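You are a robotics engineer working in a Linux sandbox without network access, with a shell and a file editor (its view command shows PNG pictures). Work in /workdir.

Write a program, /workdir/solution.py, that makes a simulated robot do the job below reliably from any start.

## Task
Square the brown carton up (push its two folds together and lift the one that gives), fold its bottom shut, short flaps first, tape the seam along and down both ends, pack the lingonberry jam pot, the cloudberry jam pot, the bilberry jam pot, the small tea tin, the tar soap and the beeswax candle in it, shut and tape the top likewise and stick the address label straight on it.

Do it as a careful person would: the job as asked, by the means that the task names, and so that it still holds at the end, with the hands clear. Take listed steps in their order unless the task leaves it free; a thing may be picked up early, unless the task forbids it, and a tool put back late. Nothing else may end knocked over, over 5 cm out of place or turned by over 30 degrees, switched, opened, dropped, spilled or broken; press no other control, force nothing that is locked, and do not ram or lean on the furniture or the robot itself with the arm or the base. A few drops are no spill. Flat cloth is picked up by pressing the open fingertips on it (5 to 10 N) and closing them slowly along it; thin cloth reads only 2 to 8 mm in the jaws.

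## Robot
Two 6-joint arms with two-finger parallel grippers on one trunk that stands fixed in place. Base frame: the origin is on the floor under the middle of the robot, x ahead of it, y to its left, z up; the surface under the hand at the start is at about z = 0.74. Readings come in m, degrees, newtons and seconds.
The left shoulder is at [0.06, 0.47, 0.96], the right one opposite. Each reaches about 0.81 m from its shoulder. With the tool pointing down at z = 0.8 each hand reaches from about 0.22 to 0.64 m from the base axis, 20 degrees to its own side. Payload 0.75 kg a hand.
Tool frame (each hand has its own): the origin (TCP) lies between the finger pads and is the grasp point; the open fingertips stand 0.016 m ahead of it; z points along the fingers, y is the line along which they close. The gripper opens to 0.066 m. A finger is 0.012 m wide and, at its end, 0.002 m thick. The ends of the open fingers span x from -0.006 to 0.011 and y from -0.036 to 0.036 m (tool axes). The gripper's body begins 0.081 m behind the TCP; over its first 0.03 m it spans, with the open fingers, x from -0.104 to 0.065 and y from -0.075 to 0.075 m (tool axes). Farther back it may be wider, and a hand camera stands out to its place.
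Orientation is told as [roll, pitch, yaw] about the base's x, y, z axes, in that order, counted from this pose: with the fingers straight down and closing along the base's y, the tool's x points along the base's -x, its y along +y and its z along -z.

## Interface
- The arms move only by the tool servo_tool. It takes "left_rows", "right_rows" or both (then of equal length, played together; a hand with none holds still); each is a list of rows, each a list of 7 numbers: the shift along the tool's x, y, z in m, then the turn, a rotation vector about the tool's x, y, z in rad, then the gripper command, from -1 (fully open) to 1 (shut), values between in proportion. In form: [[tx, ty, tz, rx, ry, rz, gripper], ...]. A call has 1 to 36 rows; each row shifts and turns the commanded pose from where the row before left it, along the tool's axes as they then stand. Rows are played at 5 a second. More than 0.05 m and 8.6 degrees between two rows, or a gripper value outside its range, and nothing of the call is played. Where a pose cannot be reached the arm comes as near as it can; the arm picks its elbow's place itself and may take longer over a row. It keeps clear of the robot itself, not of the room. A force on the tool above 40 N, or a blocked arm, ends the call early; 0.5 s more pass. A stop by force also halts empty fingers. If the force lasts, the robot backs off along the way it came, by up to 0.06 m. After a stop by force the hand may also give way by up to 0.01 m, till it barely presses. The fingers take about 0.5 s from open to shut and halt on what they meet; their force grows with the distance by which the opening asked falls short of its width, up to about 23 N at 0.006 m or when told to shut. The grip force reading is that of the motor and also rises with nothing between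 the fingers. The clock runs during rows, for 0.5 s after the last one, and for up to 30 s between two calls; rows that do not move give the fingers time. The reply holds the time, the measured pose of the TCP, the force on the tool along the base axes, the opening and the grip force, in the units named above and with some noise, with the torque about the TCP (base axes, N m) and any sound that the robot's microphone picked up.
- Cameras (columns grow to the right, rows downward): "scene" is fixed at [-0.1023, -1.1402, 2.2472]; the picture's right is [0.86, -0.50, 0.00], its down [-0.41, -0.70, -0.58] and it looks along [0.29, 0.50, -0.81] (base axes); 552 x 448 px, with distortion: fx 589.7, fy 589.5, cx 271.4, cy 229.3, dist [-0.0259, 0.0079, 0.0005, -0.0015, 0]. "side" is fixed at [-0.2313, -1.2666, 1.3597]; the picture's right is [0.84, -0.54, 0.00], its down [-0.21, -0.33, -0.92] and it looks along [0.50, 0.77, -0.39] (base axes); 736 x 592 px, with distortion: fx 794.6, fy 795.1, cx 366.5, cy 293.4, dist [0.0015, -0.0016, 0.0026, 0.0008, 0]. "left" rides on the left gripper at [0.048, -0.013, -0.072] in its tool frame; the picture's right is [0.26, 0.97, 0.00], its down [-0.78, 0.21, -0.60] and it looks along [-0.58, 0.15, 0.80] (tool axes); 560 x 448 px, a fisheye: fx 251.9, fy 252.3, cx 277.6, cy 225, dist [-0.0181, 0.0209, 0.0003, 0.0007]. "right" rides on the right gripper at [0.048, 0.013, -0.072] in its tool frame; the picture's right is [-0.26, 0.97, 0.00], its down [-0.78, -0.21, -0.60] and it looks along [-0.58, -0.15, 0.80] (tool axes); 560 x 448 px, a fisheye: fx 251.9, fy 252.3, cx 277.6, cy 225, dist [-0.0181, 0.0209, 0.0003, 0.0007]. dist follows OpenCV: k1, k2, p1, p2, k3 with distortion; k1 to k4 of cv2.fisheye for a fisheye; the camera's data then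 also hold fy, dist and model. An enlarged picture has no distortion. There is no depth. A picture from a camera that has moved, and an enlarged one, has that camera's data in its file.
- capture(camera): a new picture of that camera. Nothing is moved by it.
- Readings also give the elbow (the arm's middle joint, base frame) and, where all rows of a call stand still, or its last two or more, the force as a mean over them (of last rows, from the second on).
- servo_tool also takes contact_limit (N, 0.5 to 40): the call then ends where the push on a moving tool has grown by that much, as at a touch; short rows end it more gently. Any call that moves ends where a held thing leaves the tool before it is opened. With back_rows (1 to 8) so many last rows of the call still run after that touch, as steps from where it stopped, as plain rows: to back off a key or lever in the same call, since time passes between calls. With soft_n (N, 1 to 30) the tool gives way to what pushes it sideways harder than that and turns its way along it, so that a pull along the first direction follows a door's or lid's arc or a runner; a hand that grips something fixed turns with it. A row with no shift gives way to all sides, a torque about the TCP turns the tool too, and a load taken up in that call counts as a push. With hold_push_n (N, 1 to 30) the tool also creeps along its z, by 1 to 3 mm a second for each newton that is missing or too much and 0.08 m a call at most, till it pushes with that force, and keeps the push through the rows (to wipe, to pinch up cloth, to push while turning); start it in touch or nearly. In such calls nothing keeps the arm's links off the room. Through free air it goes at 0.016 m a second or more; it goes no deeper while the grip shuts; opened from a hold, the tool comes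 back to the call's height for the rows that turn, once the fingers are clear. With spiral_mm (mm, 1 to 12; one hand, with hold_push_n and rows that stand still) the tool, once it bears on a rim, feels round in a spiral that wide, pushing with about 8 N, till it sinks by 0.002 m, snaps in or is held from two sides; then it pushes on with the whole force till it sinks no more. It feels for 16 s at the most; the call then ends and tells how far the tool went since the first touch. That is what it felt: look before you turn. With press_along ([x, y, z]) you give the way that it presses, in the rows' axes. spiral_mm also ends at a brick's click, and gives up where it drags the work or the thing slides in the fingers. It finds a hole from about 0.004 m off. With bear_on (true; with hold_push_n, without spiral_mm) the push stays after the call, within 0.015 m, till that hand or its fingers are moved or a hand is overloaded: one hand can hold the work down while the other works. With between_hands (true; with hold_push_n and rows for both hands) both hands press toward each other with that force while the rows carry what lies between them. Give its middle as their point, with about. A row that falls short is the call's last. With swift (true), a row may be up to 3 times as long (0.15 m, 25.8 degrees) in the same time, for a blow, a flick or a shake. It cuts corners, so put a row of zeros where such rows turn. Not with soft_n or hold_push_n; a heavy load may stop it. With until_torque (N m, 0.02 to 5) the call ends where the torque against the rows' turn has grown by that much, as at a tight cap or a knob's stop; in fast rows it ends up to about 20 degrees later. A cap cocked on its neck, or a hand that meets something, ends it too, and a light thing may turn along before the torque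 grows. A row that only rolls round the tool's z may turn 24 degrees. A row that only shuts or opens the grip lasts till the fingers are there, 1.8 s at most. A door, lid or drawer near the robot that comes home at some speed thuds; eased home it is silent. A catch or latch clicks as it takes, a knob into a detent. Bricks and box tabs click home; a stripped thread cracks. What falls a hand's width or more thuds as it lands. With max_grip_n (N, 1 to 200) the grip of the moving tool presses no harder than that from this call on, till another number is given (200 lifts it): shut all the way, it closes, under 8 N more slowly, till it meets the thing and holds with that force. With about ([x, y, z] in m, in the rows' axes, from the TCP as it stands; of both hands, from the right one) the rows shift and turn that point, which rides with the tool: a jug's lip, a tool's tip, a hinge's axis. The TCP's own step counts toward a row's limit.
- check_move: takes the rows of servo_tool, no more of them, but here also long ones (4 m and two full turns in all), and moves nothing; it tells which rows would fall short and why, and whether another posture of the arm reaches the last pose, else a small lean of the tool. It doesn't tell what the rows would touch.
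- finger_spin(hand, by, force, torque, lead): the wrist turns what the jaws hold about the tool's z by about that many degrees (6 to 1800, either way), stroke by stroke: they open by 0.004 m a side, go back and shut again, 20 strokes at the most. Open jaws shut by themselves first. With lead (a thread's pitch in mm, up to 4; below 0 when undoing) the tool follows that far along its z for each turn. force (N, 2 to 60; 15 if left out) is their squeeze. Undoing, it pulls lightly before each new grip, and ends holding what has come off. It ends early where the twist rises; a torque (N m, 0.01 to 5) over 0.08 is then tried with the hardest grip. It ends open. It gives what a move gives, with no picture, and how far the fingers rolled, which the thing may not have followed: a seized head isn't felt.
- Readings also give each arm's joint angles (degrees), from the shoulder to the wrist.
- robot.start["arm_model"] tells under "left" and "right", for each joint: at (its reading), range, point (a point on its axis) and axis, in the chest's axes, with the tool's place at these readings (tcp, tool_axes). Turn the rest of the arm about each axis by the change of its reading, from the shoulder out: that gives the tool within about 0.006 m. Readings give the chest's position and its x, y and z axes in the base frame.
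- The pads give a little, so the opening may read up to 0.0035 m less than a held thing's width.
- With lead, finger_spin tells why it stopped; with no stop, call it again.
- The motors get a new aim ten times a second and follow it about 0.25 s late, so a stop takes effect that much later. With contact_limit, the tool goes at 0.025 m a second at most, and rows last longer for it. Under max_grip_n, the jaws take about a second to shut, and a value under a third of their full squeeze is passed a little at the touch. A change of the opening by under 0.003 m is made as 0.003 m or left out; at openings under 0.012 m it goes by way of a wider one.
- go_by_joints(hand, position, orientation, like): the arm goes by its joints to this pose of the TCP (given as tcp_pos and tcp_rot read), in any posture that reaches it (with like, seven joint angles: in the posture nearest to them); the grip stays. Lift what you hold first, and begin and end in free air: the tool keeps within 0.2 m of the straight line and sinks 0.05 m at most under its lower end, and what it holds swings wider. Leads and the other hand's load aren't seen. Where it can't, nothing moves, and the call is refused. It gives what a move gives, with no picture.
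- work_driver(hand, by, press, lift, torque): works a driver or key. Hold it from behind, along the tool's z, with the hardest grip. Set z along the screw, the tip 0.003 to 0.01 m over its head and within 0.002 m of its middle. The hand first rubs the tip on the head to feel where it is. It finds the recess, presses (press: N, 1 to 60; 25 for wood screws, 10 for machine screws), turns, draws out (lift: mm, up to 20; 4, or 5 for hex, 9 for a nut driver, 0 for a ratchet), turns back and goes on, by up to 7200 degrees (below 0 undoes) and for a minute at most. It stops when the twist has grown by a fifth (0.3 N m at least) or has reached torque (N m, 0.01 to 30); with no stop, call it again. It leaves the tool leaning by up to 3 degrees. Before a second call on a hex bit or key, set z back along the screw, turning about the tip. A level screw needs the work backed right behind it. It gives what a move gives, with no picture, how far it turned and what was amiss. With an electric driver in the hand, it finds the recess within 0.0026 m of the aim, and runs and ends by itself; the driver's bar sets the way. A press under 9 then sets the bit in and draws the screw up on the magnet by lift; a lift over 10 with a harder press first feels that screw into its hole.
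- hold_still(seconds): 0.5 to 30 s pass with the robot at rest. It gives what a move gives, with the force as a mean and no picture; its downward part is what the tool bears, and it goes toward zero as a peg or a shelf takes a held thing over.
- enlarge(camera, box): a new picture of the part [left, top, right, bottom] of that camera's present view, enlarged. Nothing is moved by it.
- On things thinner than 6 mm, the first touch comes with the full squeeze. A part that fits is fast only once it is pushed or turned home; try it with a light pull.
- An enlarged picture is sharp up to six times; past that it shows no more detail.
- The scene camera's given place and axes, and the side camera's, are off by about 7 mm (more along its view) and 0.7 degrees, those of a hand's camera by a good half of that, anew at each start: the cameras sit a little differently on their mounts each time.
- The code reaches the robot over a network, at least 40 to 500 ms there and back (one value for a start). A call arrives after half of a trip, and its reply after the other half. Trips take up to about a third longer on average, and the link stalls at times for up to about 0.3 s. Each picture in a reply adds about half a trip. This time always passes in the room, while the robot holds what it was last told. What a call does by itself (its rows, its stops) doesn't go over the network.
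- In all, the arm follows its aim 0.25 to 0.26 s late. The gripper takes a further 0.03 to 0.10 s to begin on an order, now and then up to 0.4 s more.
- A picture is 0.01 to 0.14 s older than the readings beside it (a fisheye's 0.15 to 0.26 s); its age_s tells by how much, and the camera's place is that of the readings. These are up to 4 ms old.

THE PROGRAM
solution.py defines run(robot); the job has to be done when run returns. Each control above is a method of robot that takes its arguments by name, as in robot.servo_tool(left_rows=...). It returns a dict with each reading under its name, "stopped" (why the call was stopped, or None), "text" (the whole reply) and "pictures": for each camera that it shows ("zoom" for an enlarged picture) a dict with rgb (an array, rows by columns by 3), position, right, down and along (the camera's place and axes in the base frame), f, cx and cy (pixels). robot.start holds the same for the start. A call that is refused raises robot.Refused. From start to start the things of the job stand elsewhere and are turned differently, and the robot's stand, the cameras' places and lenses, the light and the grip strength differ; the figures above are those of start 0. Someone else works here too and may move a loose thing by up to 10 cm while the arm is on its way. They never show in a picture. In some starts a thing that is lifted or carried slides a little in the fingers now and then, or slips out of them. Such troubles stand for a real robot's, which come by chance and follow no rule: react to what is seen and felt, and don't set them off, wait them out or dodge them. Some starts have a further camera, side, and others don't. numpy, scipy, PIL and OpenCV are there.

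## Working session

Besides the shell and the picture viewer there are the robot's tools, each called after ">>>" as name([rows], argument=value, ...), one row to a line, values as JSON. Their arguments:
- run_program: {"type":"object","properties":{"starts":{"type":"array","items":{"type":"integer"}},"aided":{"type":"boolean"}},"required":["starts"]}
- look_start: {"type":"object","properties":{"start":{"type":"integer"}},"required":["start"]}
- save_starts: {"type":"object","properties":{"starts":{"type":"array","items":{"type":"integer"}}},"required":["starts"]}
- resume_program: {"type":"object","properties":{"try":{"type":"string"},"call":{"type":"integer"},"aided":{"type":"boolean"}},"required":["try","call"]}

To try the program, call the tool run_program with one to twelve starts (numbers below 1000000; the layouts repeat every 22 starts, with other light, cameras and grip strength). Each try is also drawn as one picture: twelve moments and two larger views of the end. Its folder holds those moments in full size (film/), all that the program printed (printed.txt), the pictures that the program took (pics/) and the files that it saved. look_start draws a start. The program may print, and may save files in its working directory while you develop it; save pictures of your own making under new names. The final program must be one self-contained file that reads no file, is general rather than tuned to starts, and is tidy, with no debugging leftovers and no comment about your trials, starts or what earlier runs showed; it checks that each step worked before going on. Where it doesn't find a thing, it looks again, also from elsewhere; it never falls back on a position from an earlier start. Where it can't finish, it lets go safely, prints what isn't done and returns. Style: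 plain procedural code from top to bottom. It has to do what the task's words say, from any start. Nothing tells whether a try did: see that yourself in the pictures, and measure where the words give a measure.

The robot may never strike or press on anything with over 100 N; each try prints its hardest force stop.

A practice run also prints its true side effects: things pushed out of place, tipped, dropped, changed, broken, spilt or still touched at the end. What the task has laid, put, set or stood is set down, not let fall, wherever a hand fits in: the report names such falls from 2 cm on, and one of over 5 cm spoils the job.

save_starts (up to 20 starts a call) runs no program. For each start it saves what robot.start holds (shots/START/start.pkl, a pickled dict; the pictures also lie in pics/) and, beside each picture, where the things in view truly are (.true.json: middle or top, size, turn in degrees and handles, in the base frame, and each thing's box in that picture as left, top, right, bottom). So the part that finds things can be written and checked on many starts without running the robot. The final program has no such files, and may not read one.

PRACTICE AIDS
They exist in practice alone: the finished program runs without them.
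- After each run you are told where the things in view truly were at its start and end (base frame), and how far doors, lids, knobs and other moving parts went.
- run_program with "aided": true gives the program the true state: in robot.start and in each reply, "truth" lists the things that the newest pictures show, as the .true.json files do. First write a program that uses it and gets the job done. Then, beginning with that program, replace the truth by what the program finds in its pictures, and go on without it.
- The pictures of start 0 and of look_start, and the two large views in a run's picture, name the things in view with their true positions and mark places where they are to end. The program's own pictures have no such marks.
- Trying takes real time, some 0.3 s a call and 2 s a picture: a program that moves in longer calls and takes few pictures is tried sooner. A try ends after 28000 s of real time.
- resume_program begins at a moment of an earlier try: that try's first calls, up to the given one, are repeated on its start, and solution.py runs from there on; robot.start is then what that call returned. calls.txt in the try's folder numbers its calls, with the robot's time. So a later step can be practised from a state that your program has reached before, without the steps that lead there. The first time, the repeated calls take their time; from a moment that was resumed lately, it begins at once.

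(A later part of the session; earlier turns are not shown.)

```bash
cd /workdir && cat src/e_tape.py src/f_flip.py dev/x.py dev/aid.py dev/mk.py dev/lg.sh dev/geo.py
```

```text
# ---------------------------------------------------------------- taping

GUN_GRIP, GUN_ROLLER = vec(-0.054, -0.0175, -0.008), vec(0.1485, -0.0505, 0.006)  # in the gun's axes, from its middle
GUN_HEIGHT = 0.029
GUN_IN_HAND = pointing(0, 49, 180)  # the gun swivels in the fingers till its handle rests on the gripper


def gun_grasp(pitch, twist=0):
    middle, az = S['gun']
    return middle + GUN_HEIGHT * Z + turn(Z, az) @ GUN_GRIP, pointing(az + twist, pitch, 180)


def easiest_gun_path(pitch, extra=()):
    """The way down to the gun's handle, turned as little as the wrist allows."""
    paths = [[raised(gun_grasp(pitch, t), h) for h in (0.16, 0.08, 0)] for t in (0, -2, 2, -4, 4, -6, 6, -8, 8)]
    return max(paths, key=lambda path: min(best_posture('right', path)[0], 1))


def take_gun():
    path = easiest_gun_path(85)
    travel('right', (*path[0], OPEN), *path[1:])
    find_gun()
    path = easiest_gun_path(85)
    go('right', raised(path[2], 0.05))
    trim('right')
    go('right', path[2], speed=0.08)
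    set_grip('right', SHUT, rest=5)
    go('right', raised(path[2], 0.1), speed=0.05, rest=0)
    go('right', raised(path[2], 0.24), speed=0.1)


def swing_gun(pose):
    """Carry the gun to a pose by turning the wrist's joints evenly, which keeps the gun hanging."""
    start, q0 = S['aim']['right'], joints('right')
    q1 = min(postures('right', *pose[:2])[1], key=lambda q: abs(q[4] - q0[4]))
    w0, w1 = (p - WRIST_TO_TCP * R[:, 2] for p, R, *_ in (start, pose))
    ways = []
    for s in np.linspace(0.1, 1, 10):
        w, q = w0 + s * (w1 - w0), q0 + s * (q1 - q0)
        arm = postures('right', w - WRIST_TO_TCP * Z, STRAIGHT_DOWN)[1][0]
        R = turn(Z, arm[0]) @ turn(Y, arm[1] + arm[2] - 90) @ turn(X, q[3]) @ turn(Y, q[4]) @ turn(X, q[5]) @ np.c_[-Z, Y, X]
        ways.append((w + WRIST_TO_TCP * R[:, 2], R))
    return go('right', *ways[:-1], pose, speed=0.15, rate=32)


def put_gun_back():
    path = easiest_gun_path(75)
    swing_gun(raised(path[2], 0.22))
    go('right', path[1], speed=0.08)
    trim('right', free=Z)
    go('right', raised(path[2], 0.01), speed=0.05)
    set_grip('right', OPEN)
    lift_off('right', 0.15)


def roller_pose(height, along, up, lean, across=0.0):
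    """The hand's pose that has the roller's middle at a place over the seam, with the gun leaning back by lean."""
    c, az = S['box']
    e, f = axes_of(az)
    x, y = sloping(e, lean - 90), sloping(e, lean)
    G = np.c_[x, y, np.cross(x, y)]
    roller = c + along * e + (across + S['roller offset']) * f + (height + 0.002 + up) * Z
    return roller + G @ (GUN_GRIP - GUN_ROLLER), G @ GUN_IN_HAND


def roller_place(height):
    """Where the readings put the roller: along the seam and over the top."""
    p, R = tool('right')
    d = p + R @ GUN_IN_HAND.T @ (GUN_ROLLER - GUN_GRIP) - S['box'][0]
    return d @ heading(S['box'][1]), d[2] - height - 0.002


def settle_gun(pose, times=2, speed=0.05):
    for _ in range(times):
        if go('right', pose, speed=speed, rate=20):
            trim('right')


def ripped():
    """How often tape was heard to come off the roll since the last asking."""
    count, S['heard'] = S['heard'].count('rip'), ''
    return count


def press_on_wall(height, side, up, lean):
    """Push the roller against an end wall, a little farther each time, till the tape takes."""
    e = heading(S['box'][1])
    ripped()
    for depth in np.arange(0, 0.046, 0.005):
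        if not go('right', roller_pose(height, side * (LONG + 0.014 - depth), up, lean), speed=0.03):
            return False
        if ripped():
            return True
        trim('right', free=e, gain=0.6)
    return False


def roll_along(height, to, push):
    """Roll over the top with a steady push."""
    p, R = S['aim']['right']
    way = (to - roller_place(height)[0]) * heading(S['box'][1])
    go('right', (p + way, R), hold_push_n=push, press_along=(R.T @ -Z).tolist(), speed=0.04)
    return ripped()


def tape_seam(height):
    S['roller offset'] = 0.0
    go('left', lid_pose(height, -0.065, 0.02, -0.025))
    take_gun()
    swing_gun(roller_pose(height, 0.06, 0.07, 10, across=-0.2))
    go('right', roller_pose(height, 0.06, 0.07, 10))
    settle_gun(roller_pose(height, 0.03, 0.035, 10))
    centre_roller(height)
    settle_gun(roller_pose(height, 0.14, 0.035, 20))
    centre_roller(height)
    settle_gun(roller_pose(height, 0.14, -0.012, 20))
    log('far wall', press_on_wall(height, 1, -0.012, 20))
    peek(height)
    go('right', roller_pose(height, LONG + 0.002, 0.004, 15), roller_pose(height, LONG - 0.005, 0.012, 10), speed=0.03, rate=15)
    log('top', roll_along(height, 0.01, 4))
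    peek(height)
    go('left', lid_pose(height, -0.065, 0.02, 0.04), lid_pose(height, -0.04, -0.052, 0.04), lid_pose(height, -0.04, -0.052, 0.012))
    go('left', lid_pose(height, -0.04, -0.052, -0.025), speed=0.04)
    log('top', roll_along(height, -LONG, 3))
    peek(height)
    go('right', roller_pose(height, -LONG, 0.05, 10), speed=0.05)
    settle_gun(roller_pose(height, -0.14, 0.03, 62))
    centre_roller(height)
    settle_gun(roller_pose(height, -0.14, -0.018, 62))
    log('near wall', press_on_wall(height, -1, -0.018, 62))
    peek(height)
    go('right', roller_pose(height, -0.12, -0.035, 62), roller_pose(height, -0.122, -0.04, 35), speed=0.04, rate=20)
    log('cut', S['heard'])
    go('right', roller_pose(height, -0.15, -0.03, 25), roller_pose(height, -0.15, 0.06, 15), speed=0.06, rate=20)
    shift('left', 0.07 * Z, 0.12 * Z + 0.1 * heading(S['box'][1] + 90))
    go('right', roller_pose(height, -0.05, 0.07, 10, across=-0.2))
    put_gun_back()
    peek(height)
# ---------------------------------------------------------------- turning the box over

def turn_over(aside):
    """Squeeze the long walls between the fingertips of both hands and roll them by half a turn."""
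    c, az = S['box']
    f = heading(az + 90)

    def pose(hand, out, shifted, angle):
        side = 1 if hand == 'left' else -1
        R = turn(f, angle) @ pointing(az - 90 * side, 6 * np.cos(np.radians(angle)), 180)
        point = c + 0.117 * Z + shifted + side * (SHORT + 0.002 + out) * f
        return point - R @ vec(0.002, 0, 0.016), R, SHUT if hand == 'left' else OPEN

    def both(steps, trimmed=True, **options):
        done = move(*[[pose(h, outs[i], *rest) for outs, *rest in steps] for i, h in enumerate(HANDS)], **options)
        for hand in HANDS if done and trimmed else ():
            trim(hand, free=f if min(steps[-1][0]) < 0 else None, gain=0.8)
        return done

    squeeze, level, up = (-0.002, -0.022), 0 * Z, 0.1 * Z - aside * f
    down = up - 0.147 * Z
    for hand in HANDS:
        travel(hand, pose(hand, 0.05, 0.1 * Z, 0), pose(hand, 0, level, 0), *[pose(hand, 0, up, a) for a in (0, 90, 180, 205)])
    both([((0.02, 0.03), 0.03 * Z, 0), ((0.015, 0.02), level, 0)])
    both([((0.015, -0.008), level, 0)], trimmed=False, speed=0.03)
    both([(squeeze, level, 0)], speed=0.03)
    done = both([(squeeze, 0.1 * Z, 0)], speed=0.06) and both([(squeeze, up, 0)], speed=0.06)
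    for angles in ((15, 30, 45), (60, 75, 90), (105, 120, 135), (150, 165, 180), (195, 205, 190, 180)):
        done = done and both([(squeeze, up, a) for a in angles], rate=30)
        peek(0.15)
    done = done and both([(squeeze, down + 0.03 * Z, 180)], speed=0.06)
    done = done and both([(squeeze, down, 180)], trimmed=False, speed=0.04)
    for hand in HANDS:
        S['bias'][hand] = S['bias'][hand] * 0.5
    for out in (0.025 * f, 0.035 * f + 0.03 * Z, 0.02 * f + 0.14 * Z):
        move(*[[(S['aim'][h][0] + side * (out @ f) * f + out[2] * Z, S['aim'][h][1])] for h, side in zip(HANDS, (1, -1))],
             speed=0.08, rest=0)
    S['box'] = (c - aside * f, az)


def set_box(c, az, height):
    """Pinch the open box's right wall from above and slide the box to a place."""
    def pinch(centre, box_az):
        return centre - SHORT * heading(box_az + 90) + (height + 0.003) * Z, pointing(box_az), OPEN

    first, last = pinch(*S['box']), pinch(c, az)
    travel('right', raised(first, 0.13), first, last)
    go('right', raised(first, 0.1))
    trim('right')
    go('right', first, speed=0.08)
    set_grip('right', SHUT)
    go('right', last[:2], speed=0.06, rate=20)
    trim('right', free=Z)
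    go('right', last[:2])
    set_grip('right', -0.2)
    lift_off('right', 0.13)
    S['box'] = (c, az)
OFFS={0:(0,-.035),1:(0,0),2:(-.05,.03),3:(0,0),4:(-.02,.08),5:(-.045,-.04),6:(.0,.13),7:(-.045,-.09),8:(0,0),9:(.03,.1),10:(.03,-.07),11:(0,.15),12:(.05,.15),13:(0,-.1),14:(.01,.1),15:(.02,-.1),16:(.04,.04),17:(-.02,.07),18:(.05,.15),19:(-.01,.02),20:(-.02,.02),21:(-.01,-.03)}
def flat(t): return vec(*t['centre'][:2],TABLE)
def peek(height): snap(S['box'][0]+height*Z,0.4)
SURVEY=(('left',0.34,0.28,90),('left',0.42,0.18,72),('left',0.33,0.04,90),('right',0.34,-0.8,90),('right',0.42,-0.62,72),('right',0.34,-0.5,90),('right',0.42,-0.27,72),('right',0.34,-0.17,90))
def survey():
    for h,x,y,pitch in SURVEY:
        travel(h,(vec(x,y,1.05),pointing(0,pitch))); call('capture',camera=h)
    park('left'); park('right'); call('capture',camera='scene')
    T=DEV['T']
    if 'red tape gun' not in T or 'brown carton' not in T:
        for y in (-0.7,-0.55,-0.3,-0.15): snap(vec(0.48,y,0.77),0.25)
    S['goods']={n:(flat(T[n]),T[n]['yaw']) for n in GOODS}
    S['gun']=(flat(T['red tape gun']),T['red tape gun']['yaw']); S['label']=(flat(T['address label']),T['address label']['yaw']+90)
    S['carton']=(flat(T['brown carton']),T['brown carton']['yaw'])
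    dx=np.clip(S['label'][0][0]-0.605,-.05,.05); dy=np.clip((S['label'][0][1]+0.02+S['gun'][0][1]+0.66)/2,-.1,.15)
    S['sheet']=(vec(0.7+dx,-0.36+dy,TABLE),0.)
    S['table']=np.array([(x,y,TABLE) for x in np.arange(0.25+dx+0.035,0.72,0.015) for y in np.arange(-0.9+dy,0.29+dy-0.035,0.015)])
    choose_places(); log('places',S['pop place'],S['box place'],'gun',S['gun'],'carton',S['carton'])
def find_good(hand,name):
    call('capture',camera=hand)
    if name not in DEV['last']: snap(S['goods'][name][0]+0.03*Z,0.15)
    t=DEV['T'][name]; log('  ',name,t['centre'],t['yaw'],'tilt',t.get('tilt'),name in DEV['last']); S['goods'][name]=(flat(t),t['yaw'])
def find_gun():
    call('capture',camera='right')
    if 'red tape gun' not in DEV['last']: snap(S['gun'][0],0.2)
    t=DEV['T']['red tape gun']; S['gun']=(flat(t),t['yaw']); log('   gun',t['centre'],t['yaw'],t['tilt'])
def look_at(hand,target,az,pitch,distance):
    R=pointing(az,pitch); travel(hand,(target-distance*R[:,2],R,OPEN)); return call('capture',camera=hand)
def find_carton():
    O,az=S['carton']; m=O+0.075*heading(az)
    travel('right',(vec(m[0]-0.02,m[1],1.03),pointing(0),OPEN)); call('capture',camera='right'); call('capture',camera='scene'); snap(O,0.4)
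    t=DEV['T']['brown carton']; S['carton']=(flat(t),t['yaw']); log('   carton',S['carton'])
def find_tube():
    O,az=S['carton']; look_at('right',O+0.08*Z,az+140,45,0.28); call('capture',camera='scene'); snap(O+0.07*Z,0.4)
    t=DEV['T']['brown carton']; S['carton']=(flat(t),t['yaw']); S['wall angle']=DEV['T']['right wall']['now']
def find_box(height,state):
    c,az=S['box']; P=c+(height-0.01)*Z
    if state in('open','taped'): look_at('left',P,az-90,52,0.26)
    if state!='packing': look_at('right',P,az+90,52,0.26)
    else: call('capture',camera='right')
    if state in('left','held'): call('capture',camera='left')
    if state!='packing': call('capture',camera='scene')
    snap(P,0.4); T=DEV['T']; t=T['brown carton']; k=T['back wall']
    c=(flat(t)+flat(k))/2; az=wrap(t['yaw'],180); S['box']=(c,az); log('   box',state,c.round(3),az)
def centre_roller(height):
    call('capture',camera='left'); c,az=S['box']; a,b=roller_place(height); snap(c+a*heading(az)+(height+0.07)*Z,0.3,('scene','side'))
    t=DEV['last'].get('red tape gun')
    if t:
        y=(vec(*t['centre'])-c)@heading(az+90)-0.1415*np.cos(np.radians(t['tilt'])); S['roller offset']-=y
        log('   true lateral %.0f tilt %d -> offset %.0f'%(y*1000,t['tilt'],S['roller offset']*1000))
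def peek_carton(): snap(S['carton'][0]+0.07*Z,0.4)
def sq():
    for h in (0.007,0.004,0.009):
        ok=pop_open(h); log('GAVE WAY',ok,h); peek_carton()
        if ok: break
        lift_off('right'); lift_off('left'); find_carton()
    fold_over(); find_tube()
def st(): stand_up(*S['box place'])
def flip():
    find_box(HIGH,'taped'); c,az=S['box']; turn_over(float(np.clip(c[1]-S['gun'][0][1]-0.42,-0.03,0.08))); find_box(LOW,'open')
def rebox(place='box place'):
    (c,az),(W,waz)=S['box'],S[place]
    if np.linalg.norm(c-W)>0.02 or abs(az-waz)>6: park('left'); set_box(W,waz,LOW); find_box(LOW,'open')

# ================= development wrapper (not part of the final program)
import pickle, json, time, sys, traceback
DEV = {'n': 0, 'T': {}}
def log(*a):
    with open('log.txt', 'a') as f: print(*a, file=f)
_call = call
def call(name, **args):
    DEV['n'] += 1
    try: r = _call(name, **args)
    except Exception as e:
        log(f"[{DEV['n']}] {name} REFUSED", e); raise
    if r.get('truth'):
        DEV['last'] = {t['name'].replace('brown carton ', ''): t for t in r['truth']}; DEV['T'].update(DEV['last'])
    for c, p in r.get('pictures', {}).items():
        f = f"p{DEV['n']:03d}_{DEV.get('stage')}_{args.get('camera')}"
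        cv2.imwrite(f + '.png', p['rgb'][..., ::-1])
        d = {k: (v.tolist() if hasattr(v, 'tolist') else v) for k, v in p.items() if k != 'rgb'}
        d['truth'] = r.get('truth'); d['now'] = {k: np.asarray(v).tolist() for k, v in S['now'].items() if k.startswith(HANDS)}
        json.dump(d, open(f + '.json', 'w'))
    extra = [l[:150] for l in r['text'].split('\n') if not l.startswith(('t:', 'left_', 'right_', 'chest', 'left joints allow', 'right joints allow', 'stops so far'))]
    if extra and name not in ('capture', 'enlarge'): log(f"[{DEV['n']}] !!", extra)
    return r
def show(h, tag=''):
    r = S['now']; p, R = tool(h); a = S['aim'][h]
    log(f"[{DEV['n']}] t{r['t']:.0f} {tag} {h[0]} p", p.round(3), 'e', ((p - a[0]) * 1000).round().astype(int), np.degrees(rotvec_of(R @ a[1].T)).round().astype(int), 'b', (S['bias'][h][:3] * 1000).round().astype(int),
        'F', np.round(r[h + '_force']).astype(int), 'gap %.0f' % (gap(h) * 1000), 'j', joints(h).round().astype(int))
def where():
    return '/'.join(f'{f.name}:{f.lineno}' for f in traceback.extract_stack()[:-2] if f.name not in ('go', 'shift', 'set_grip', '<lambda>'))[-34:].split('/')[-1]
_move, _travel = move, travel
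def move(left=None, right=None, **k):
    for h, w in zip(HANDS, (left, right)):
        if w:
            e = ease_along(h, joints(h), [S['aim'][h]] + list(w))
            if e < 0: log('   LOW EASE %.0f' % e, h, where())
    ok = _move(left, right, **k)
    for h, w in zip(HANDS, (left, right)):
        if w: show(h, where())
    return ok
def travel(h, *ways):
    e = best_posture(h, ways)[0]
    if e < 0: log('   LOW EASE (travel) %.0f' % e, h, where())
    _travel(h, *ways); show(h, 'T ' + where())
def snap(P, size=0.4, cams=('side',)):
    for c in cams:
        if c not in DEV['cams']: c = 'scene'
        p = DEV['cams'][c]; d = np.asarray(P) - p['position']; z = d @ p['along']
        u = p['cx'] + p['f'] * (d @ p['right']) / z; v = p['cy'] + p['f'] * (d @ p['down']) / z; k = p['f'] * size / z / 2
        W, H = (736, 592) if c == 'side' else (552, 448)
        u, v = np.clip(u, 20, W - 20), np.clip(v, 20, H - 20)
        call('enlarge', camera=c, box=[int(max(0, u - k * 1.2)), int(max(0, v - k)), int(min(W, u + k * 1.2)), int(min(H, v + k))])
    T = DEV.get('last', {}); b = T.get('brown carton', {})
    log('  @%d' % DEV['n'], ' '.join(''.join(w[0] for w in k.split()[:2]).replace('bw', 'K').replace('lw', 'L').replace('rw', 'R') + '=%.0f' % t['now'] for k, t in sorted(T.items()) if 'now' in t), b.get('centre'), b.get('yaw'), b.get('tilt'))
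def run(robot):
    begin(robot)
    if RESUME:
        s, d = pickle.loads(RESUME); S.update(s); DEV.update(d)
    else:
        DEV['cams'] = {k: {a: b for a, b in v.items() if a != 'rgb'} for k, v in robot.start['pictures'].items()}
        DEV['T'] = {t['name'].replace('brown carton ', ''): t for t in robot.start.get('truth') or []}
    for name in STAGES:
        DEV['stage'] = name.split('(')[0]; log('==== ', name, DEV['n'], 't%.0f' % S['now']['t'], time.strftime('%H:%M:%S'))
        try: eval(name if '(' in name else name + '()')
        except GiveUp as e:
            log('GAVE UP', e); print('GAVE UP', name, e); break
        except Exception:
            log(traceback.format_exc()); print(traceback.format_exc()[-600:]); break
        s = {k: v for k, v in S.items() if k != 'robot'}; s['now'] = {k: v for k, v in s['now'].items() if k != 'pictures'}
        pickle.dump((s, DEV), open(f"state_{DEV['n']}.pk", 'wb'))
    log('==== end', DEV['n'], 't%.0f' % S['now']['t'], time.strftime('%H:%M:%S'))
# mk.py 'stage;stage' [run call] : builds solution.py = src/*.py + dev/aid.py + dev/x.py ; mk.py final : src only
import sys,glob
src='\n\n'.join(open(f).read() for f in sorted(glob.glob('/workdir/src/*.py')))
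if sys.argv[1]!='final':
    res=None
    if len(sys.argv)>2:
        f,=glob.glob(f'/workdir/runs/{sys.argv[2] if chr(95) in sys.argv[2] else sys.argv[2]+chr(42)}/state_{sys.argv[3]}.pk'); res=open(f,'rb').read(); print(f)
    src+=open('/workdir/dev/aid.py').read()+'\n'+open('/workdir/dev/x.py').read()+open('/workdir/dev/exp.py').read()+f"\nSTAGES={sys.argv[1].split(';')!r}\nRESUME={res!r}\n"
open('/workdir/solution.py','w').write(src)
#!/bin/bash
# compact log of a run dir (default newest): lg.sh [dir] [from-pattern]
d=${1:-$(ls -d /workdir/runs/* | tail -1)}; [ -d "$d" ] || d=/workdir/runs/$1
sed -n "/${2:-====}/,\$p" $d/log.txt | sed -E 's/ +/ /g; s/\[ /[/g; s/ \]/]/g; s/([ [-])0\./\1./g; s/ j \[.*//; s/ b \[[^]]*\]//; s/; the commanded pose is now the measured one//' | cut -c1-220
import numpy as np, cv2, json, glob, pickle
from scipy.spatial.transform import Rotation as Rot
def cam_axes(p): return np.array([p['right'],p['down'],p['along']],float)
def project(p,X):
    d=(np.atleast_2d(X)-np.array(p['position']))@cam_axes(p).T
    fy=p.get('fy',p['f'])
    if p.get('model')=='fisheye':
        r=np.hypot(d[:,0],d[:,1])+1e-12; th=np.arctan2(r,d[:,2]); k=p['dist']
        td=th*(1+k[0]*th**2+k[1]*th**4+k[2]*th**6+k[3]*th**8)
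        x,y=d[:,0]*td/r,d[:,1]*td/r
    else:
        x,y=d[:,0]/d[:,2],d[:,1]/d[:,2]
        if p.get('model')=='radial':
            k=p['dist']; r2=x*x+y*y; s=1+k[0]*r2+k[1]*r2*r2
            x,y=x*s+2*k[2]*x*y+k[3]*(r2+2*x*x), y*s+k[2]*(r2+2*y*y)+2*k[3]*x*y
    return np.c_[p['cx']+p['f']*x,p['cy']+fy*y]
def rays(p,uv):
    uv=np.atleast_2d(uv).astype(float)
    x=(uv[:,0]-p['cx'])/p['f']; y=(uv[:,1]-p['cy'])/p.get('fy',p['f'])
    if p.get('model')=='fisheye':
        td=np.hypot(x,y)+1e-12; th=td.copy(); k=p['dist']
        for _ in range(8): th=td/(1+k[0]*th**2+k[1]*th**4+k[2]*th**6+k[3]*th**8)
        d=np.c_[x/td*np.sin(th),y/td*np.sin(th),np.cos(th)]
    else:
        if p.get('model')=='radial':
            k=p['dist']; x0,y0=x,y
            for _ in range(6):
                r2=x*x+y*y; s=1+k[0]*r2+k[1]*r2*r2
                x,y=(x0-2*k[2]*x*y-k[3]*(r2+2*x*x))/s,(y0-k[2]*(r2+2*y*y)-2*k[3]*x*y)/s
        d=np.c_[x,y,np.ones_like(x)]; d/=np.linalg.norm(d,axis=1)[:,None]
    return d@cam_axes(p)
def on_plane(p,uv,z):
    d=rays(p,uv); o=np.array(p['position'])
    return o+d*((z-o[2])/d[:,2])[:,None]
def topview(p,x0,x1,y0,y1,z,res):
    xs=np.arange(x1,x0,-res); ys=np.arange(y1,y0,-res)
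    X,Y=np.meshgrid(xs,ys,indexing='ij')
    uv=project(p,np.c_[X.ravel(),Y.ravel(),np.full(X.size,z)]).reshape(X.shape+(2,)).astype(np.float32)
    return cv2.remap(p['rgb'],uv[...,0],uv[...,1],cv2.INTER_LINEAR)
def load(f):
    p=json.load(open(f[:-4]+'.json')); p['rgb']=cv2.imread(f)[...,::-1].copy(); return p
def truth(s):
    T={}
    for f in glob.glob(f'/workdir/shots/{s}/pics/*.true.json'):
        for t in json.load(open(f))['things']: T.setdefault(t['name'],t)
    return T
```

```bash
cd /workdir && python3 dev/mk.py 'survey;clear_work_area;place_carton;sq;st' && tail -5 solution.py
```

```text
    if np.linalg.norm(c-W)>0.02 or abs(az-waz)>6: park('left'); set_box(W,waz,LOW); find_box(LOW,'open')


STAGES=['survey', 'clear_work_area', 'place_carton', 'sq', 'st']
RESUME=None
```

>>> run_program(starts=[11,1,8,13], aided=true)

```text
start 11: the program ran to its end; ended at 193 s after 139 calls; force stops 0; side effects: none; picture: runs/074_start11/film.png
truly, at the start (base frame, m): brown carton middle [0.463, -0.125, 0.742], turned -96.0 degrees; lingonberry jam pot middle [0.582, 0.04, 0.771], turned -177.0 degrees; brown carton inside top [0.422, -0.121, 0.818], turned -96.0 degrees; cloudberry jam pot middle [0.36, 0.078, 0.771], turned 178.0 degrees; bilberry jam pot middle [0.352, 0.171, 0.771], turned 70.0 degrees; small tea tin middle [0.45, 0.185, 0.774], turned -1.0 degrees; tar soap middle [0.494, 0.282, 0.753], turned -86.0 degrees; beeswax candle middle [0.452, 0.042, 0.769], turned -46.0 degrees; address label middle [0.625, 0.159, 0.815], turned -93.0 degrees; brown carton left bottom flap middle [0.384, -0.087, 0.748], turned to 0.0 degrees (shut 90.0, open 0.0); brown carton front bottom flap middle [0.378, -0.117,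 0.742], turned to 0.0 degrees (shut 90.0, open 0.0); brown carton left wall middle [0.466, -0.095, 0.748], turned to 2.0 degrees (shut 90.0, open 0.0); brown carton back bottom flap middle [0.363, -0.266, 0.751], turned to 0.0 degrees (shut 90.0, open 0.0); brown carton right bottom flap middle [0.364, -0.296, 0.744], turned to -0.0 degrees (shut 90.0, open 0.0); brown carton back wall middle [0.449, -0.274, 0.751], turned to 178.0 degrees (shut 90.0, open 0.0); brown carton right wall middle [0.446, -0.304, 0.744], turned to 2.0 degrees (shut 90.0, open 0.0)
truly, at the end (base frame, m): brown carton middle [0.395, -0.045, 0.864], turned 178.0 degrees; lingonberry jam pot middle [0.584, 0.042, 0.771], turned 179.0 degrees; brown carton inside top [0.392, -0.122, 0.906], turned 178.0 degrees; cloudberry jam pot middle [0.636, -0.401, 0.771], turned -163.0 degrees; bilberry jam pot middle [0.307, 0.178, 0.771], turned 69.0 degrees; small tea tin middle [0.459, 0.178, 0.774], turned 10.0 degrees; tar soap middle [0.494, 0.282, 0.753], turned -86.0 degrees; beeswax candle middle [0.338, -0.591, 0.769], turned -60.0 degrees; address label middle [0.625, 0.159, 0.815], turned -93.0 degrees; brown carton back bottom flap middle [0.385, -0.199, 0.95], turned to 0.0 degrees (shut 90.0, open 0.0); brown carton right bottom flap middle [0.284, -0.118, 0.946], turned to 1.5 degrees (shut 90.0, open 0.0); brown carton left bottom flap middle [0.497, -0.126, 0.946], turned to 0.0 degrees (shut 90.0, open 0.0); brown carton back wall middle [0.385, -0.199, 0.864], turned to 91.7 degrees (shut 90.0, open 0.0); brown carton front bottom flap middle [0.395, -0.045, 0.95], turned to 0.1 degrees (shut 90.0, open 0.0); brown carton right wall middle [0.283, -0.118, 0.864], turned to 88.3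 degrees (shut 90.0, open 0.0); brown carton left wall middle [0.497, -0.126, 0.864], turned to 88.3 degrees (shut 90.0, open 0.0)
truly, parts that move: brown carton left bottom flap turns from 90 (shut) to 0 (open) degrees: 0 at the start, 0 to 0 on the way, 0 at the end; brown carton front bottom flap turns from 90 (shut) to 0 (open) degrees: 0 at the start, 0 to 0.1 on the way, 0.1 at the end; brown carton left wall turns from 90 (shut) to 0 (open) degrees: 2 at the start, 2 to 135 on the way, 88.3 at the end; brown carton back bottom flap turns from 90 (shut) to 0 (open) degrees: 0 at the start, 0 to 0 on the way, 0 at the end; brown carton right bottom flap turns from 90 (shut) to 0 (open) degrees: -0 at the start, -0 to 2.4 on the way, 1.5 at the end; brown carton back wall turns from 90 (shut) to 0 (open) degrees: 178 at the start, 45 to 178 on the way, 91.7 at the end; brown carton right wall turns from 90 (shut) to 0 (open) degrees: 2 at the start, 2 to 135 on the way, 88.3 at the end; brown carton left top flap turns from 90 (shut) to 0 (open) degrees: 0 at the start, 0 to 1.3 on the way, 1.3 at the end

start 1: the program ran to its end; ended at 240 s after 170 calls; force stops 0; side effects: none; picture: runs/074_start1/film.png
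truly, at the start (base frame, m): brown carton middle [0.45, -0.275, 0.742], turned -90.0 degrees; lingonberry jam pot middle [0.496, -0.118, 0.771], turned -61.0 degrees; brown carton inside top [0.408, -0.275, 0.818], turned -90.0 degrees; cloudberry jam pot middle [0.36, 0.163, 0.771], turned -85.0 degrees; bilberry jam pot middle [0.488, 0.052, 0.771], turned -6.0 degrees; small tea tin middle [0.408, -0.104, 0.774], turned 112.0 degrees; tar soap middle [0.363, 0.079, 0.753], turned 65.0 degrees; beeswax candle middle [0.442, -0.015, 0.769], turned 81.0 degrees; address label middle [0.605, -0.02, 0.815], turned -90.0 degrees; brown carton front bottom flap middle [0.364, -0.275, 0.742], turned to 0.0 degrees (shut 90.0, open 0.0); brown carton left bottom flap middle [0.367, -0.245, 0.748], turned to 0.0 degrees (shut 90.0, open 0.0); brown carton back bottom flap middle [0.363, -0.425, 0.751], turned to 0.0 degrees (shut 90.0, open 0.0); brown carton left wall middle [0.45, -0.245, 0.748], turned to 2.0 degrees (shut 90.0, open 0.0); brown carton back wall middle [0.45, -0.425, 0.751], turned to 178.0 degrees (shut 90.0, open 0.0); brown carton right bottom flap middle [0.367, -0.455, 0.744], turned to -0.0 degrees (shut 90.0, open 0.0); brown carton right wall middle [0.45, -0.455, 0.744], turned to 2.0 degrees (shut 90.0, open 0.0)
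truly, at the end (base frame, m): brown carton middle [0.408, -0.152, 0.742], turned -89.0 degrees; lingonberry jam pot middle [0.623, -0.554, 0.771], turned -92.0 degrees; brown carton inside top [0.366, -0.153, 0.818], turned -89.0 degrees; cloudberry jam pot middle [0.358, 0.154, 0.771], turned -84.0 degrees; bilberry jam pot middle [0.488, 0.052, 0.771], turned -6.0 degrees; small tea tin middle [0.628, -0.447, 0.774], turned 107.0 degrees; tar soap middle [0.274, -0.609, 0.753], turned 76.0 degrees; beeswax candle middle [0.627, -0.369, 0.769], turned 67.0 degrees; address label middle [0.605, -0.02, 0.815], turned -90.0 degrees; brown carton back bottom flap middle [0.324, -0.301, 0.775], turned to 0.0 degrees (shut 90.0, open 0.0); brown carton right bottom flap middle [0.329, -0.333, 0.756], turned to -0.0 degrees (shut 90.0, open 0.0); brown carton back wall middle [0.411, -0.299, 0.775], turned to 168.7 degrees (shut 90.0, open 0.0); brown carton left wall middle [0.408, -0.121, 0.76], turned to 11.3 degrees (shut 90.0, open 0.0); brown carton left bottom flap middle [0.325, -0.122, 0.76], turned to 0.0 degrees (shut 90.0, open 0.0); brown carton right wall middle [0.411, -0.331, 0.756], turned to 11.3 degrees (shut 90.0, open 0.0); brown carton left top flap middle [0.49, -0.119, 0.76], turned to 0.0 degrees (shut 90.0, open 0.0)
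truly, parts that move: brown carton front bottom flap turns from 90 (shut) to 0 (open) degrees: 0 at the start, 0 to 0 on the way, 0 at the end; brown carton left bottom flap turns from 90 (shut) to 0 (open) degrees: 0 at the start, 0 to 0 on the way, 0 at the end; brown carton back bottom flap turns from 90 (shut) to 0 (open) degrees: 0 at the start, 0 to 0 on the way, 0 at the end; brown carton left wall turns from 90 (shut) to 0 (open) degrees: 2 at the start, 2 to 37.1 on the way, 11.3 at the end; brown carton back wall turns from 90 (shut) to 0 (open) degrees: 178 at the start, 142.9 to 178 on the way, 168.7 at the end; brown carton right bottom flap turns from 90 (shut) to 0 (open) degrees: -0 at the start, -0 to -0 on the way, -0 at the end; brown carton right wall turns from 90 (shut) to 0 (open) degrees: 2 at the start, 2 to 37.1 on the way, 11.3 at the end; brown carton right top flap turns from 90 (shut) to 0 (open) degrees: -0 at the start, -0 to -0 on the way, -0 at the end
GAVE UP st the right arm finds no way

start 8: the program ran to its end; ended at 204 s after 150 calls; force stops 0; side effects: none; picture: runs/074_start8/film.png
truly, at the start (base frame, m): lingonberry jam pot middle [0.513, 0.073, 0.771], turned -123.0 degrees; brown carton inside top [0.443, -0.351, 0.818], turned -88.0 degrees; cloudberry jam pot middle [0.487, -0.115, 0.771], turned 52.0 degrees; bilberry jam pot middle [0.356, 0.177, 0.771], turned 168.0 degrees; small tea tin middle [0.507, -0.029, 0.774], turned -132.0 degrees; tar soap middle [0.381, 0.001, 0.753], turned 27.0 degrees; beeswax candle middle [0.397, -0.099, 0.769], turned -47.0 degrees; address label middle [0.605, -0.02, 0.815], turned -90.0 degrees; brown carton left bottom flap middle [0.401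, -0.322, 0.748], turned to 0.0 degrees (shut 90.0, open 0.0); brown carton front bottom flap middle [0.399, -0.353, 0.742], turned to 0.0 degrees (shut 90.0, open 0.0); brown carton left wall middle [0.484, -0.319, 0.748], turned to 2.0 degrees (shut 90.0, open 0.0); brown carton left top flap middle [0.566, -0.316, 0.748], turned to 0.0 degrees (shut 90.0, open 0.0); brown carton back bottom flap middle [0.404, -0.502, 0.751], turned to 0.0 degrees (shut 90.0, open 0.0); brown carton front top flap middle [0.571, -0.346, 0.742], turned to 0.0 degrees (shut 90.0, open 0.0); brown carton back wall middle [0.491, -0.499, 0.751], turned to 178.0 degrees (shut 90.0, open 0.0); brown carton right bottom flap middle [0.41, -0.532, 0.744], turned to -0.0 degrees (shut 90.0, open 0.0)
truly, at the end (base frame, m): brown carton middle [0.408, -0.152, 0.742], turned -92.0 degrees; lingonberry jam pot middle [0.513, 0.073, 0.771], turned -123.0 degrees; brown carton inside top [0.366, -0.151, 0.818], turned -92.0 degrees; cloudberry jam pot middle [0.409, -0.679, 0.771], turned 20.0 degrees; bilberry jam pot middle [0.362, 0.17, 0.771], turned 170.0 degrees; small tea tin middle [0.314, -0.658, 0.774], turned -131.0 degrees; tar soap middle [0.291, -0.542, 0.753], turned 5.0 degrees; beeswax candle middle [0.304, -0.773, 0.769], turned -75.0 degrees; address label middle [0.605, -0.02, 0.815], turned -90.0 degrees; brown carton back bottom flap middle [0.317, -0.296, 0.778], turned to 0.0 degrees (shut 90.0, open 0.0); brown carton right bottom flap middle [0.32, -0.328, 0.758], turned to 0.0 degrees (shut 90.0, open 0.0); brown carton back wall middle [0.404, -0.299, 0.778], turned to 167.5 degrees (shut 90.0, open 0.0); brown carton left wall middle [0.409, -0.12, 0.762], turned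 to 12.5 degrees (shut 90.0, open 0.0); brown carton left bottom flap middle [0.327, -0.117, 0.762], turned to 0.0 degrees (shut 90.0, open 0.0); brown carton right wall middle [0.403, -0.331, 0.758], turned to 12.5 degrees (shut 90.0, open 0.0); brown carton left top flap middle [0.492, -0.123, 0.762], turned to 0.0 degrees (shut 90.0, open 0.0)
truly, parts that move: brown carton left bottom flap turns from 90 (shut) to 0 (open) degrees: 0 at the start, 0 to 0 on the way, 0 at the end; brown carton front bottom flap turns from 90 (shut) to 0 (open) degrees: 0 at the start, 0 to 0 on the way, 0 at the end; brown carton left wall turns from 90 (shut) to 0 (open) degrees: 2 at the start, 2 to 38.3 on the way, 12.5 at the end; brown carton left top flap turns from 90 (shut) to 0 (open) degrees: 0 at the start, 0 to 0 on the way, 0 at the end; brown carton back bottom flap turns from 90 (shut) to 0 (open) degrees: 0 at the start, 0 to 0 on the way, 0 at the end; brown carton front top flap turns from 90 (shut) to 0 (open) degrees: 0 at the start, 0 to 0 on the way, 0 at the end; brown carton back wall turns from 90 (shut) to 0 (open) degrees: 178 at the start, 141.7 to 178 on the way, 167.5 at the end; brown carton right bottom flap turns from 90 (shut) to 0 (open) degrees: -0 at the start, -0 to -0 on the way, 0 at the end
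GAVE UP st the right arm finds no way

start 13: the program ran to its end; ended at 300 s after 168 calls; force stops 0; side effects: none; picture: runs/074_start13/film.png
truly, at the start (base frame, m): brown carton middle [0.45, -0.375, 0.742], turned -90.0 degrees; lingonberry jam pot middle [0.498, -0.055, 0.771], turned 158.0 degrees; brown carton inside top [0.408, -0.375, 0.818], turned -90.0 degrees; cloudberry jam pot middle [0.388, 0.056, 0.771], turned -103.0 degrees; bilberry jam pot middle [0.495, 0.042, 0.771], turned -72.0 degrees; small tea tin middle [0.546, -0.231, 0.774], turned -142.0 degrees; tar soap middle [0.39, -0.226, 0.753], turned 114.0 degrees; beeswax candle middle [0.315, 0.055, 0.769], turned 166.0 degrees; address label middle [0.605, -0.12, 0.815], turned -90.0 degrees; brown carton left bottom flap middle [0.368, -0.345, 0.748], turned to 0.0 degrees (shut 90.0, open 0.0); brown carton front bottom flap middle [0.364, -0.375, 0.742], turned to 0.0 degrees (shut 90.0, open 0.0); brown carton left wall middle [0.45, -0.345, 0.748], turned to 2.0 degrees (shut 90.0, open 0.0); brown carton back bottom flap middle [0.364, -0.525, 0.751], turned to 0.0 degrees (shut 90.0, open 0.0); brown carton back wall middle [0.45, -0.525, 0.751], turned to 178.0 degrees (shut 90.0, open 0.0); brown carton left top flap middle [0.532, -0.345, 0.748], turned to 0.0 degrees (shut 90.0, open 0.0); brown carton right bottom flap middle [0.368, -0.555, 0.744], turned to -0.0 degrees (shut 90.0, open 0.0)
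truly, at the end (base frame, m): brown carton middle [0.35, -0.038, 0.864], turned -179.0 degrees; lingonberry jam pot middle [0.628, -0.456, 0.771], turned 174.0 degrees; brown carton inside top [0.351, -0.114, 0.906], turned -179.0 degrees; cloudberry jam pot middle [0.632, -0.366, 0.771], turned -117.0 degrees; bilberry jam pot middle [0.495, 0.042, 0.771], turned -72.0 degrees; small tea tin middle [0.37, -0.691, 0.774], turned -141.0 degrees; tar soap middle [0.628, -0.547, 0.753], turned 99.0 degrees; beeswax candle middle [0.278, -0.692, 0.769], turned -179.0 degrees; address label middle [0.605, -0.12, 0.815], turned -90.0 degrees; brown carton back bottom flap middle [0.347, -0.191, 0.95], turned to 0.5 degrees (shut 90.0, open 0.0); brown carton left bottom flap middle [0.455, -0.113, 0.946], turned to 0.0 degrees (shut 90.0, open 0.0); brown carton front bottom flap middle [0.35, -0.038, 0.95], turned to 0.0 degrees (shut 90.0, open 0.0); brown carton right bottom flap middle [0.242, -0.116, 0.946], turned to -0.0 degrees (shut 90.0, open 0.0); brown carton back wall middle [0.347, -0.191, 0.864], turned to 92.0 degrees (shut 90.0, open 0.0); brown carton front top flap middle [0.35, -0.038, 0.778], turned to 1.1 degrees (shut 90.0, open 0.0); brown carton left wall middle [0.455, -0.113, 0.864], turned to 88.0 degrees (shut 90.0, open 0.0)
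truly, parts that move: brown carton left bottom flap turns from 90 (shut) to 0 (open) degrees: 0 at the start, 0 to 0 on the way, 0 at the end; brown carton front bottom flap turns from 90 (shut) to 0 (open) degrees: 0 at the start, 0 to 0 on the way, 0 at the end; brown carton left wall turns from 90 (shut) to 0 (open) degrees: 2 at the start, 2 to 99.8 on the way, 88 at the end; brown carton back bottom flap turns from 90 (shut) to 0 (open) degrees: 0 at the start, 0 to 0.5 on the way, 0.5 at the end; brown carton back wall turns from 90 (shut) to 0 (open) degrees: 178 at the start, 45 to 178 on the way, 92 at the end; brown carton left top flap turns from 90 (shut) to 0 (open) degrees: 0 at the start, 0 to 0 on the way, 0 at the end; brown carton right bottom flap turns from 90 (shut) to 0 (open) degrees: -0 at the start, -0 to -0 on the way, -0 at the end; brown carton right wall turns from 90 (shut) to 0 (open) degrees: 2 at the start, 2 to 135 on the way, 88 at the end
```

```bash
cd /workdir && bash dev/lg.sh 074_start1 '====  place' | cut -c1-170
```

```text
==== place_carton 95 t142 20:31:24
[96] t143 T find_carton:1128 r p [.432 -.349 1.02] e [2 1 -10] [0 1 0] F [10 3 2] gap 66
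 @99 bb=0 bt=0 K=178 fb=0 lb=0 L=2 R=2 [.45, -.275, .742] -90.0 0
 carton (array([.45 , -.275, .74]), -90.0)
[100] t146 T drag_flat_carton:580 r p [.449 -.349 .845] e [-1 1 -1] [0 1 0] F [2 2 2] gap 66
[101] t147 touch_down:561 r p [.448 -.35 .793] e [-3 0 -2] [0 1 0] F [2 0 3] gap 66
[102] t148 touch_down:565 r p [.45 -.35 .779] e [0 0 -1] [0 0 0] F [4 0 3] gap 66
[103] t149 touch_down:565 r p [.45 -.35 .776] e [0 0 0] [0 0 0] F [1 1 4] gap 66
[104] t150 touch_down:565 r p [.45 -.35 .771] e [0 0 -1] [0 0 0] F [0 0 3] gap 66
[105] t151 touch_down:565 r p [.45 -.35 .77] e [0 0 2] [0 0 0] F [0 0 9] gap 66
[106] t152 touch_down:565 r p [.451 -.35 .77] e [1 0 6] [0 0 1] F [-6 -2 19] gap 65
[107] t155 drag_flat_carton:583 r p [.401 -.261 .769] e [7 -6 0] [0 -1 -1] F [3 -2 10] gap 65
[108] t156 drag_flat_carton:583 r p [.4 -.26 .769] e [6 -6 0] [0 -1 -1] F [9 -1 9] gap 65
[109] t158 drag_flat_carton:585 r p [.394 -.264 .851] e [-15 6 -15] [-1 2 1] F [0 0 -6] gap 66
[110] t159 T find_carton:1128 r p [.373 -.256 1.016] e [-1 -1 -14] [-1 2 0] F [2 0 -5] gap 66
 @113 bb=0 bt=0 K=178 fb=0 lb=0 L=2 R=2 [.4, -.19, .742] -88.0 0
 carton (array([.4 , -.19, .74]), -88.0)
==== sq 113 t159 20:31:43
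[114] t161 travel:207 l p [.36 .32 1.054] e [-1 0 -6] [1 1 0] F [1 -1 0] gap 0
[115] t163 T pop_open:638 l p [.391 -.054 .842] e [-5 5 -11] [1 1 0] F [-8 10 2] gap 0
[116] t164 touch_down:561 l p [.392 -.057 .774] e [-3 2 -6] [1 0 0] F [-1 -1 4] gap 0
[117] t166 touch_down:565 l p [.393 -.056 .76] e [-3 3 -5] [1 1 0] F [-7 9 5] gap 0
[118] t167 touch_down:565 l p [.393 -.056 .758] e [-3 3 -3] [0 1 0] F [-6 6 4] gap 0
[119] t168 touch_down:565 l p [.393 -.056 .753] e [-3 3 -4] [0 1 0] F [-9 9 6] gap 0
[120] t169 touch_down:565 l p [.393 -.056 .753] e [-2 2 0] [0 1 0] F [-9 10 10] gap 0
[121] t170 pop_open:639 l p [.394 -.058 .753] e [-1 1 2] [0 0 0] F [-10 12 11] gap 0
[122] t171 travel:207 r p [.373 -.255 1.019] e [-1 0 -11] [-1 1 0] F [3 2 -2] gap 17
[123] t174 T pop_open:640 r p [.409 -.471 .855] e [-1 0 -1] [0 0 0] F [1 1 4] gap 17
[124] t175 touch_down:561 r p [.409 -.471 .782] e [-1 0 0] [0 0 0] F [2 0 3] gap 17
[125] t176 touch_down:565 r p [.409 -.47 .767] e [0 1 0] [0 0 0] F [2 -1 3] gap 17
[126] t178 touch_down:565 r p [.409 -.47 .763] e [0 1 -1] [0 0 0] F [2 0 3] gap 17
[127] t178 touch_down:565 r p [.409 -.47 .76] e [0 1 0] [0 0 0] F [1 0 8] gap 17
[128] t180 touch_down:565 r p [.41 -.47 .76] e [0 0 4] [0 0 0] F [-4 -2 20] gap 18
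[129] t182 pop_open:642 r p [.409 -.471 .767] e [-1 0 0] [0 0 0] F [2 0 4] gap 17
[130] t184 pop_open:651 r p [.408 -.429 .764] e [1 -20 -3] [0 0 -3] F [2 -10 2] gap 17
[131] t186 pop_open:654 r p [.409 -.414 .821] e [-4 -18 -11] [-1 1 -2] F [-1 -9 -5] gap 17
[132] t190 pop_open:658 r p [.414 -.393 .851] e [2 -31 -7] [-1 1 -2] F [-4 -16 3] gap 17
[133] t193 pop_open:661 r p [.417 -.447 .808] e [-1 2 0] [0 0 0] F [1 -1 3] gap 17
[134] t194 pop_open:662 l p [.393 -.035 .763] e [-2 4 -18] [1 1 0] F [9 -11 -7] gap 0
GAVE WAY True .007
 @135 K=169 lb=0 lt=0 L=11 rb=-0 rt=-0 R=11 [.411, -.164, .742] -89.0 0
[136] t198 fold_over:679 l p [.395 -.039 .78] e [0 -1 -2] [0 0 0] F [0 -2 2] gap 66
[137] t199 touch_down:561 l p [.395 -.039 .779] e [0 -1 1] [0 0 0] F [-1 0 3] gap 66
[138] t200 touch_down:565 l p [.393 -.036 .761] e [-2 2 -2] [0 0 0] F [-4 4 5] gap 66
[139] t202 touch_down:565 l p [.393 -.037 .76] e [-1 1 1] [0 1 0] F [-8 9 10] gap 66
[140] t203 touch_down:565 l p [.394 -.038 .76] e [-1 1 5] [-1 1 0] F [-10 12 16] gap 66
[141] t204 fold_over:680 l p [.394 -.038 .76] e [-1 1 4] [-1 1 0] F [-6 9 11] gap 66
[142] t205 fold_over:681 r p [.409 -.454 .772] e [0 2 -1] [0 0 0] F [3 -1 3] gap 66
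[143] t207 fold_over:685 r p [.406 -.42 .761] e [-2 -2 -8] [0 1 0] F [6 0 -7] gap 66
 @144 K=170 lb=0 lt=0 L=10 rb=-0 rt=-0 R=10 [.408, -.154, .742] -89.0 0
[145] t208 fold_over:685 r p [.405 -.414 .781] e [-3 -1 -3] [0 0 0] F [3 0 -7] gap 66
 @146 K=169 lb=0 lt=0 L=11 rb=-0 rt=-0 R=11 [.408, -.152, .742] -89.0 0
[147] t210 fold_over:685 r p [.404 -.405 .801] e [-3 0 -2] [0 0 0] F [-1 0 -7] gap 66
 @148 K=169 lb=0 lt=0 L=11 rb=-0 rt=-0 R=11 [.408, -.152, .742] -89.0 0
[149] t212 fold_over:685 r p [.407 -.392 .825] e [0 -1 -1] [0 0 0] F [0 0 -6] gap 66
 @150 K=169 lb=0 lt=0 L=11 rb=-0 rt=-0 R=11 [.408, -.152, .742] -89.0 0
[151] t214 fold_over:685 r p [.406 -.375 .844] e [0 -1 -1] [0 0 0] F [-2 -1 -6] gap 66
 @152 K=169 lb=0 lt=0 L=11 rb=-0 rt=-0 R=11 [.408, -.152, .742] -89.0 0
[153] t216 fold_over:685 r p [.407 -.352 .867] e [1 0 2] [0 0 0] F [-2 -1 -4] gap 66
 @154 bb=0 bt=0 K=169 lb=0 lt=0 L=11 R=11 [.408, -.152, .742] -89.0 0
[155] t217 fold_over:685 r p [.406 -.325 .888] e [2 0 5] [0 -1 0] F [-7 -4 0] gap 66
 @156 bb=0 K=169 fb=0 lb=0 lt=0 L=11 R=11 [.408, -.152, .742] -89.0 0
[157] t219 fold_over:685 r p [.405 -.296 .898] e [2 0 2] [0 0 0] F [-7 -6 -1] gap 66
 @158 bb=0 K=169 fb=0 lb=0 lt=0 L=11 R=11 [.408, -.152, .742] -89.0 0
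[159] t221 fold_over:688 r p [.401 -.264 .881] e [-1 -2 -4] [0 0 0] F [-8 -8 0] gap 66
[160] t224 fold_over:689 l p [.387 .113 .904] e [-2 1 -13] [1 1 0] F [0 -1 -6] gap 66
[162] t233 fold_over:691 r p [.397 -.171 .839] e [-3 -3 -5] [-1 1 0] F [-3 -4 3] gap 66
 @163 bb=0 K=169 fb=0 ft=0 lb=0 lt=0 L=11 [.408, -.152, .742] -89.0 0
[164] t236 fold_over:694 r p [.402 -.286 .886] e [-1 -1 -11] [-1 1 0] F [9 8 -3] gap 66
[165] t238 fold_over:695 r p [.406 -.363 .966] e [0 2 -11] [0 1 0] F [9 4 -2] gap 66
[166] t240 T look_at:1125 r p [.277 -.316 1.015] e [0 -1 -3] [-1 0 0] F [4 1 3] gap 66
 @169 bb=0 K=169 lb=0 lt=0 L=11 rb=-0 R=11 [.408, -.152, .742] -89.0 0
==== st 169 t240 20:33:05
[170] go_by_joints REFUSED it found no way there; nothing moved
GAVE UP the right arm finds no way
==== end 170 t240 20:33:06
```

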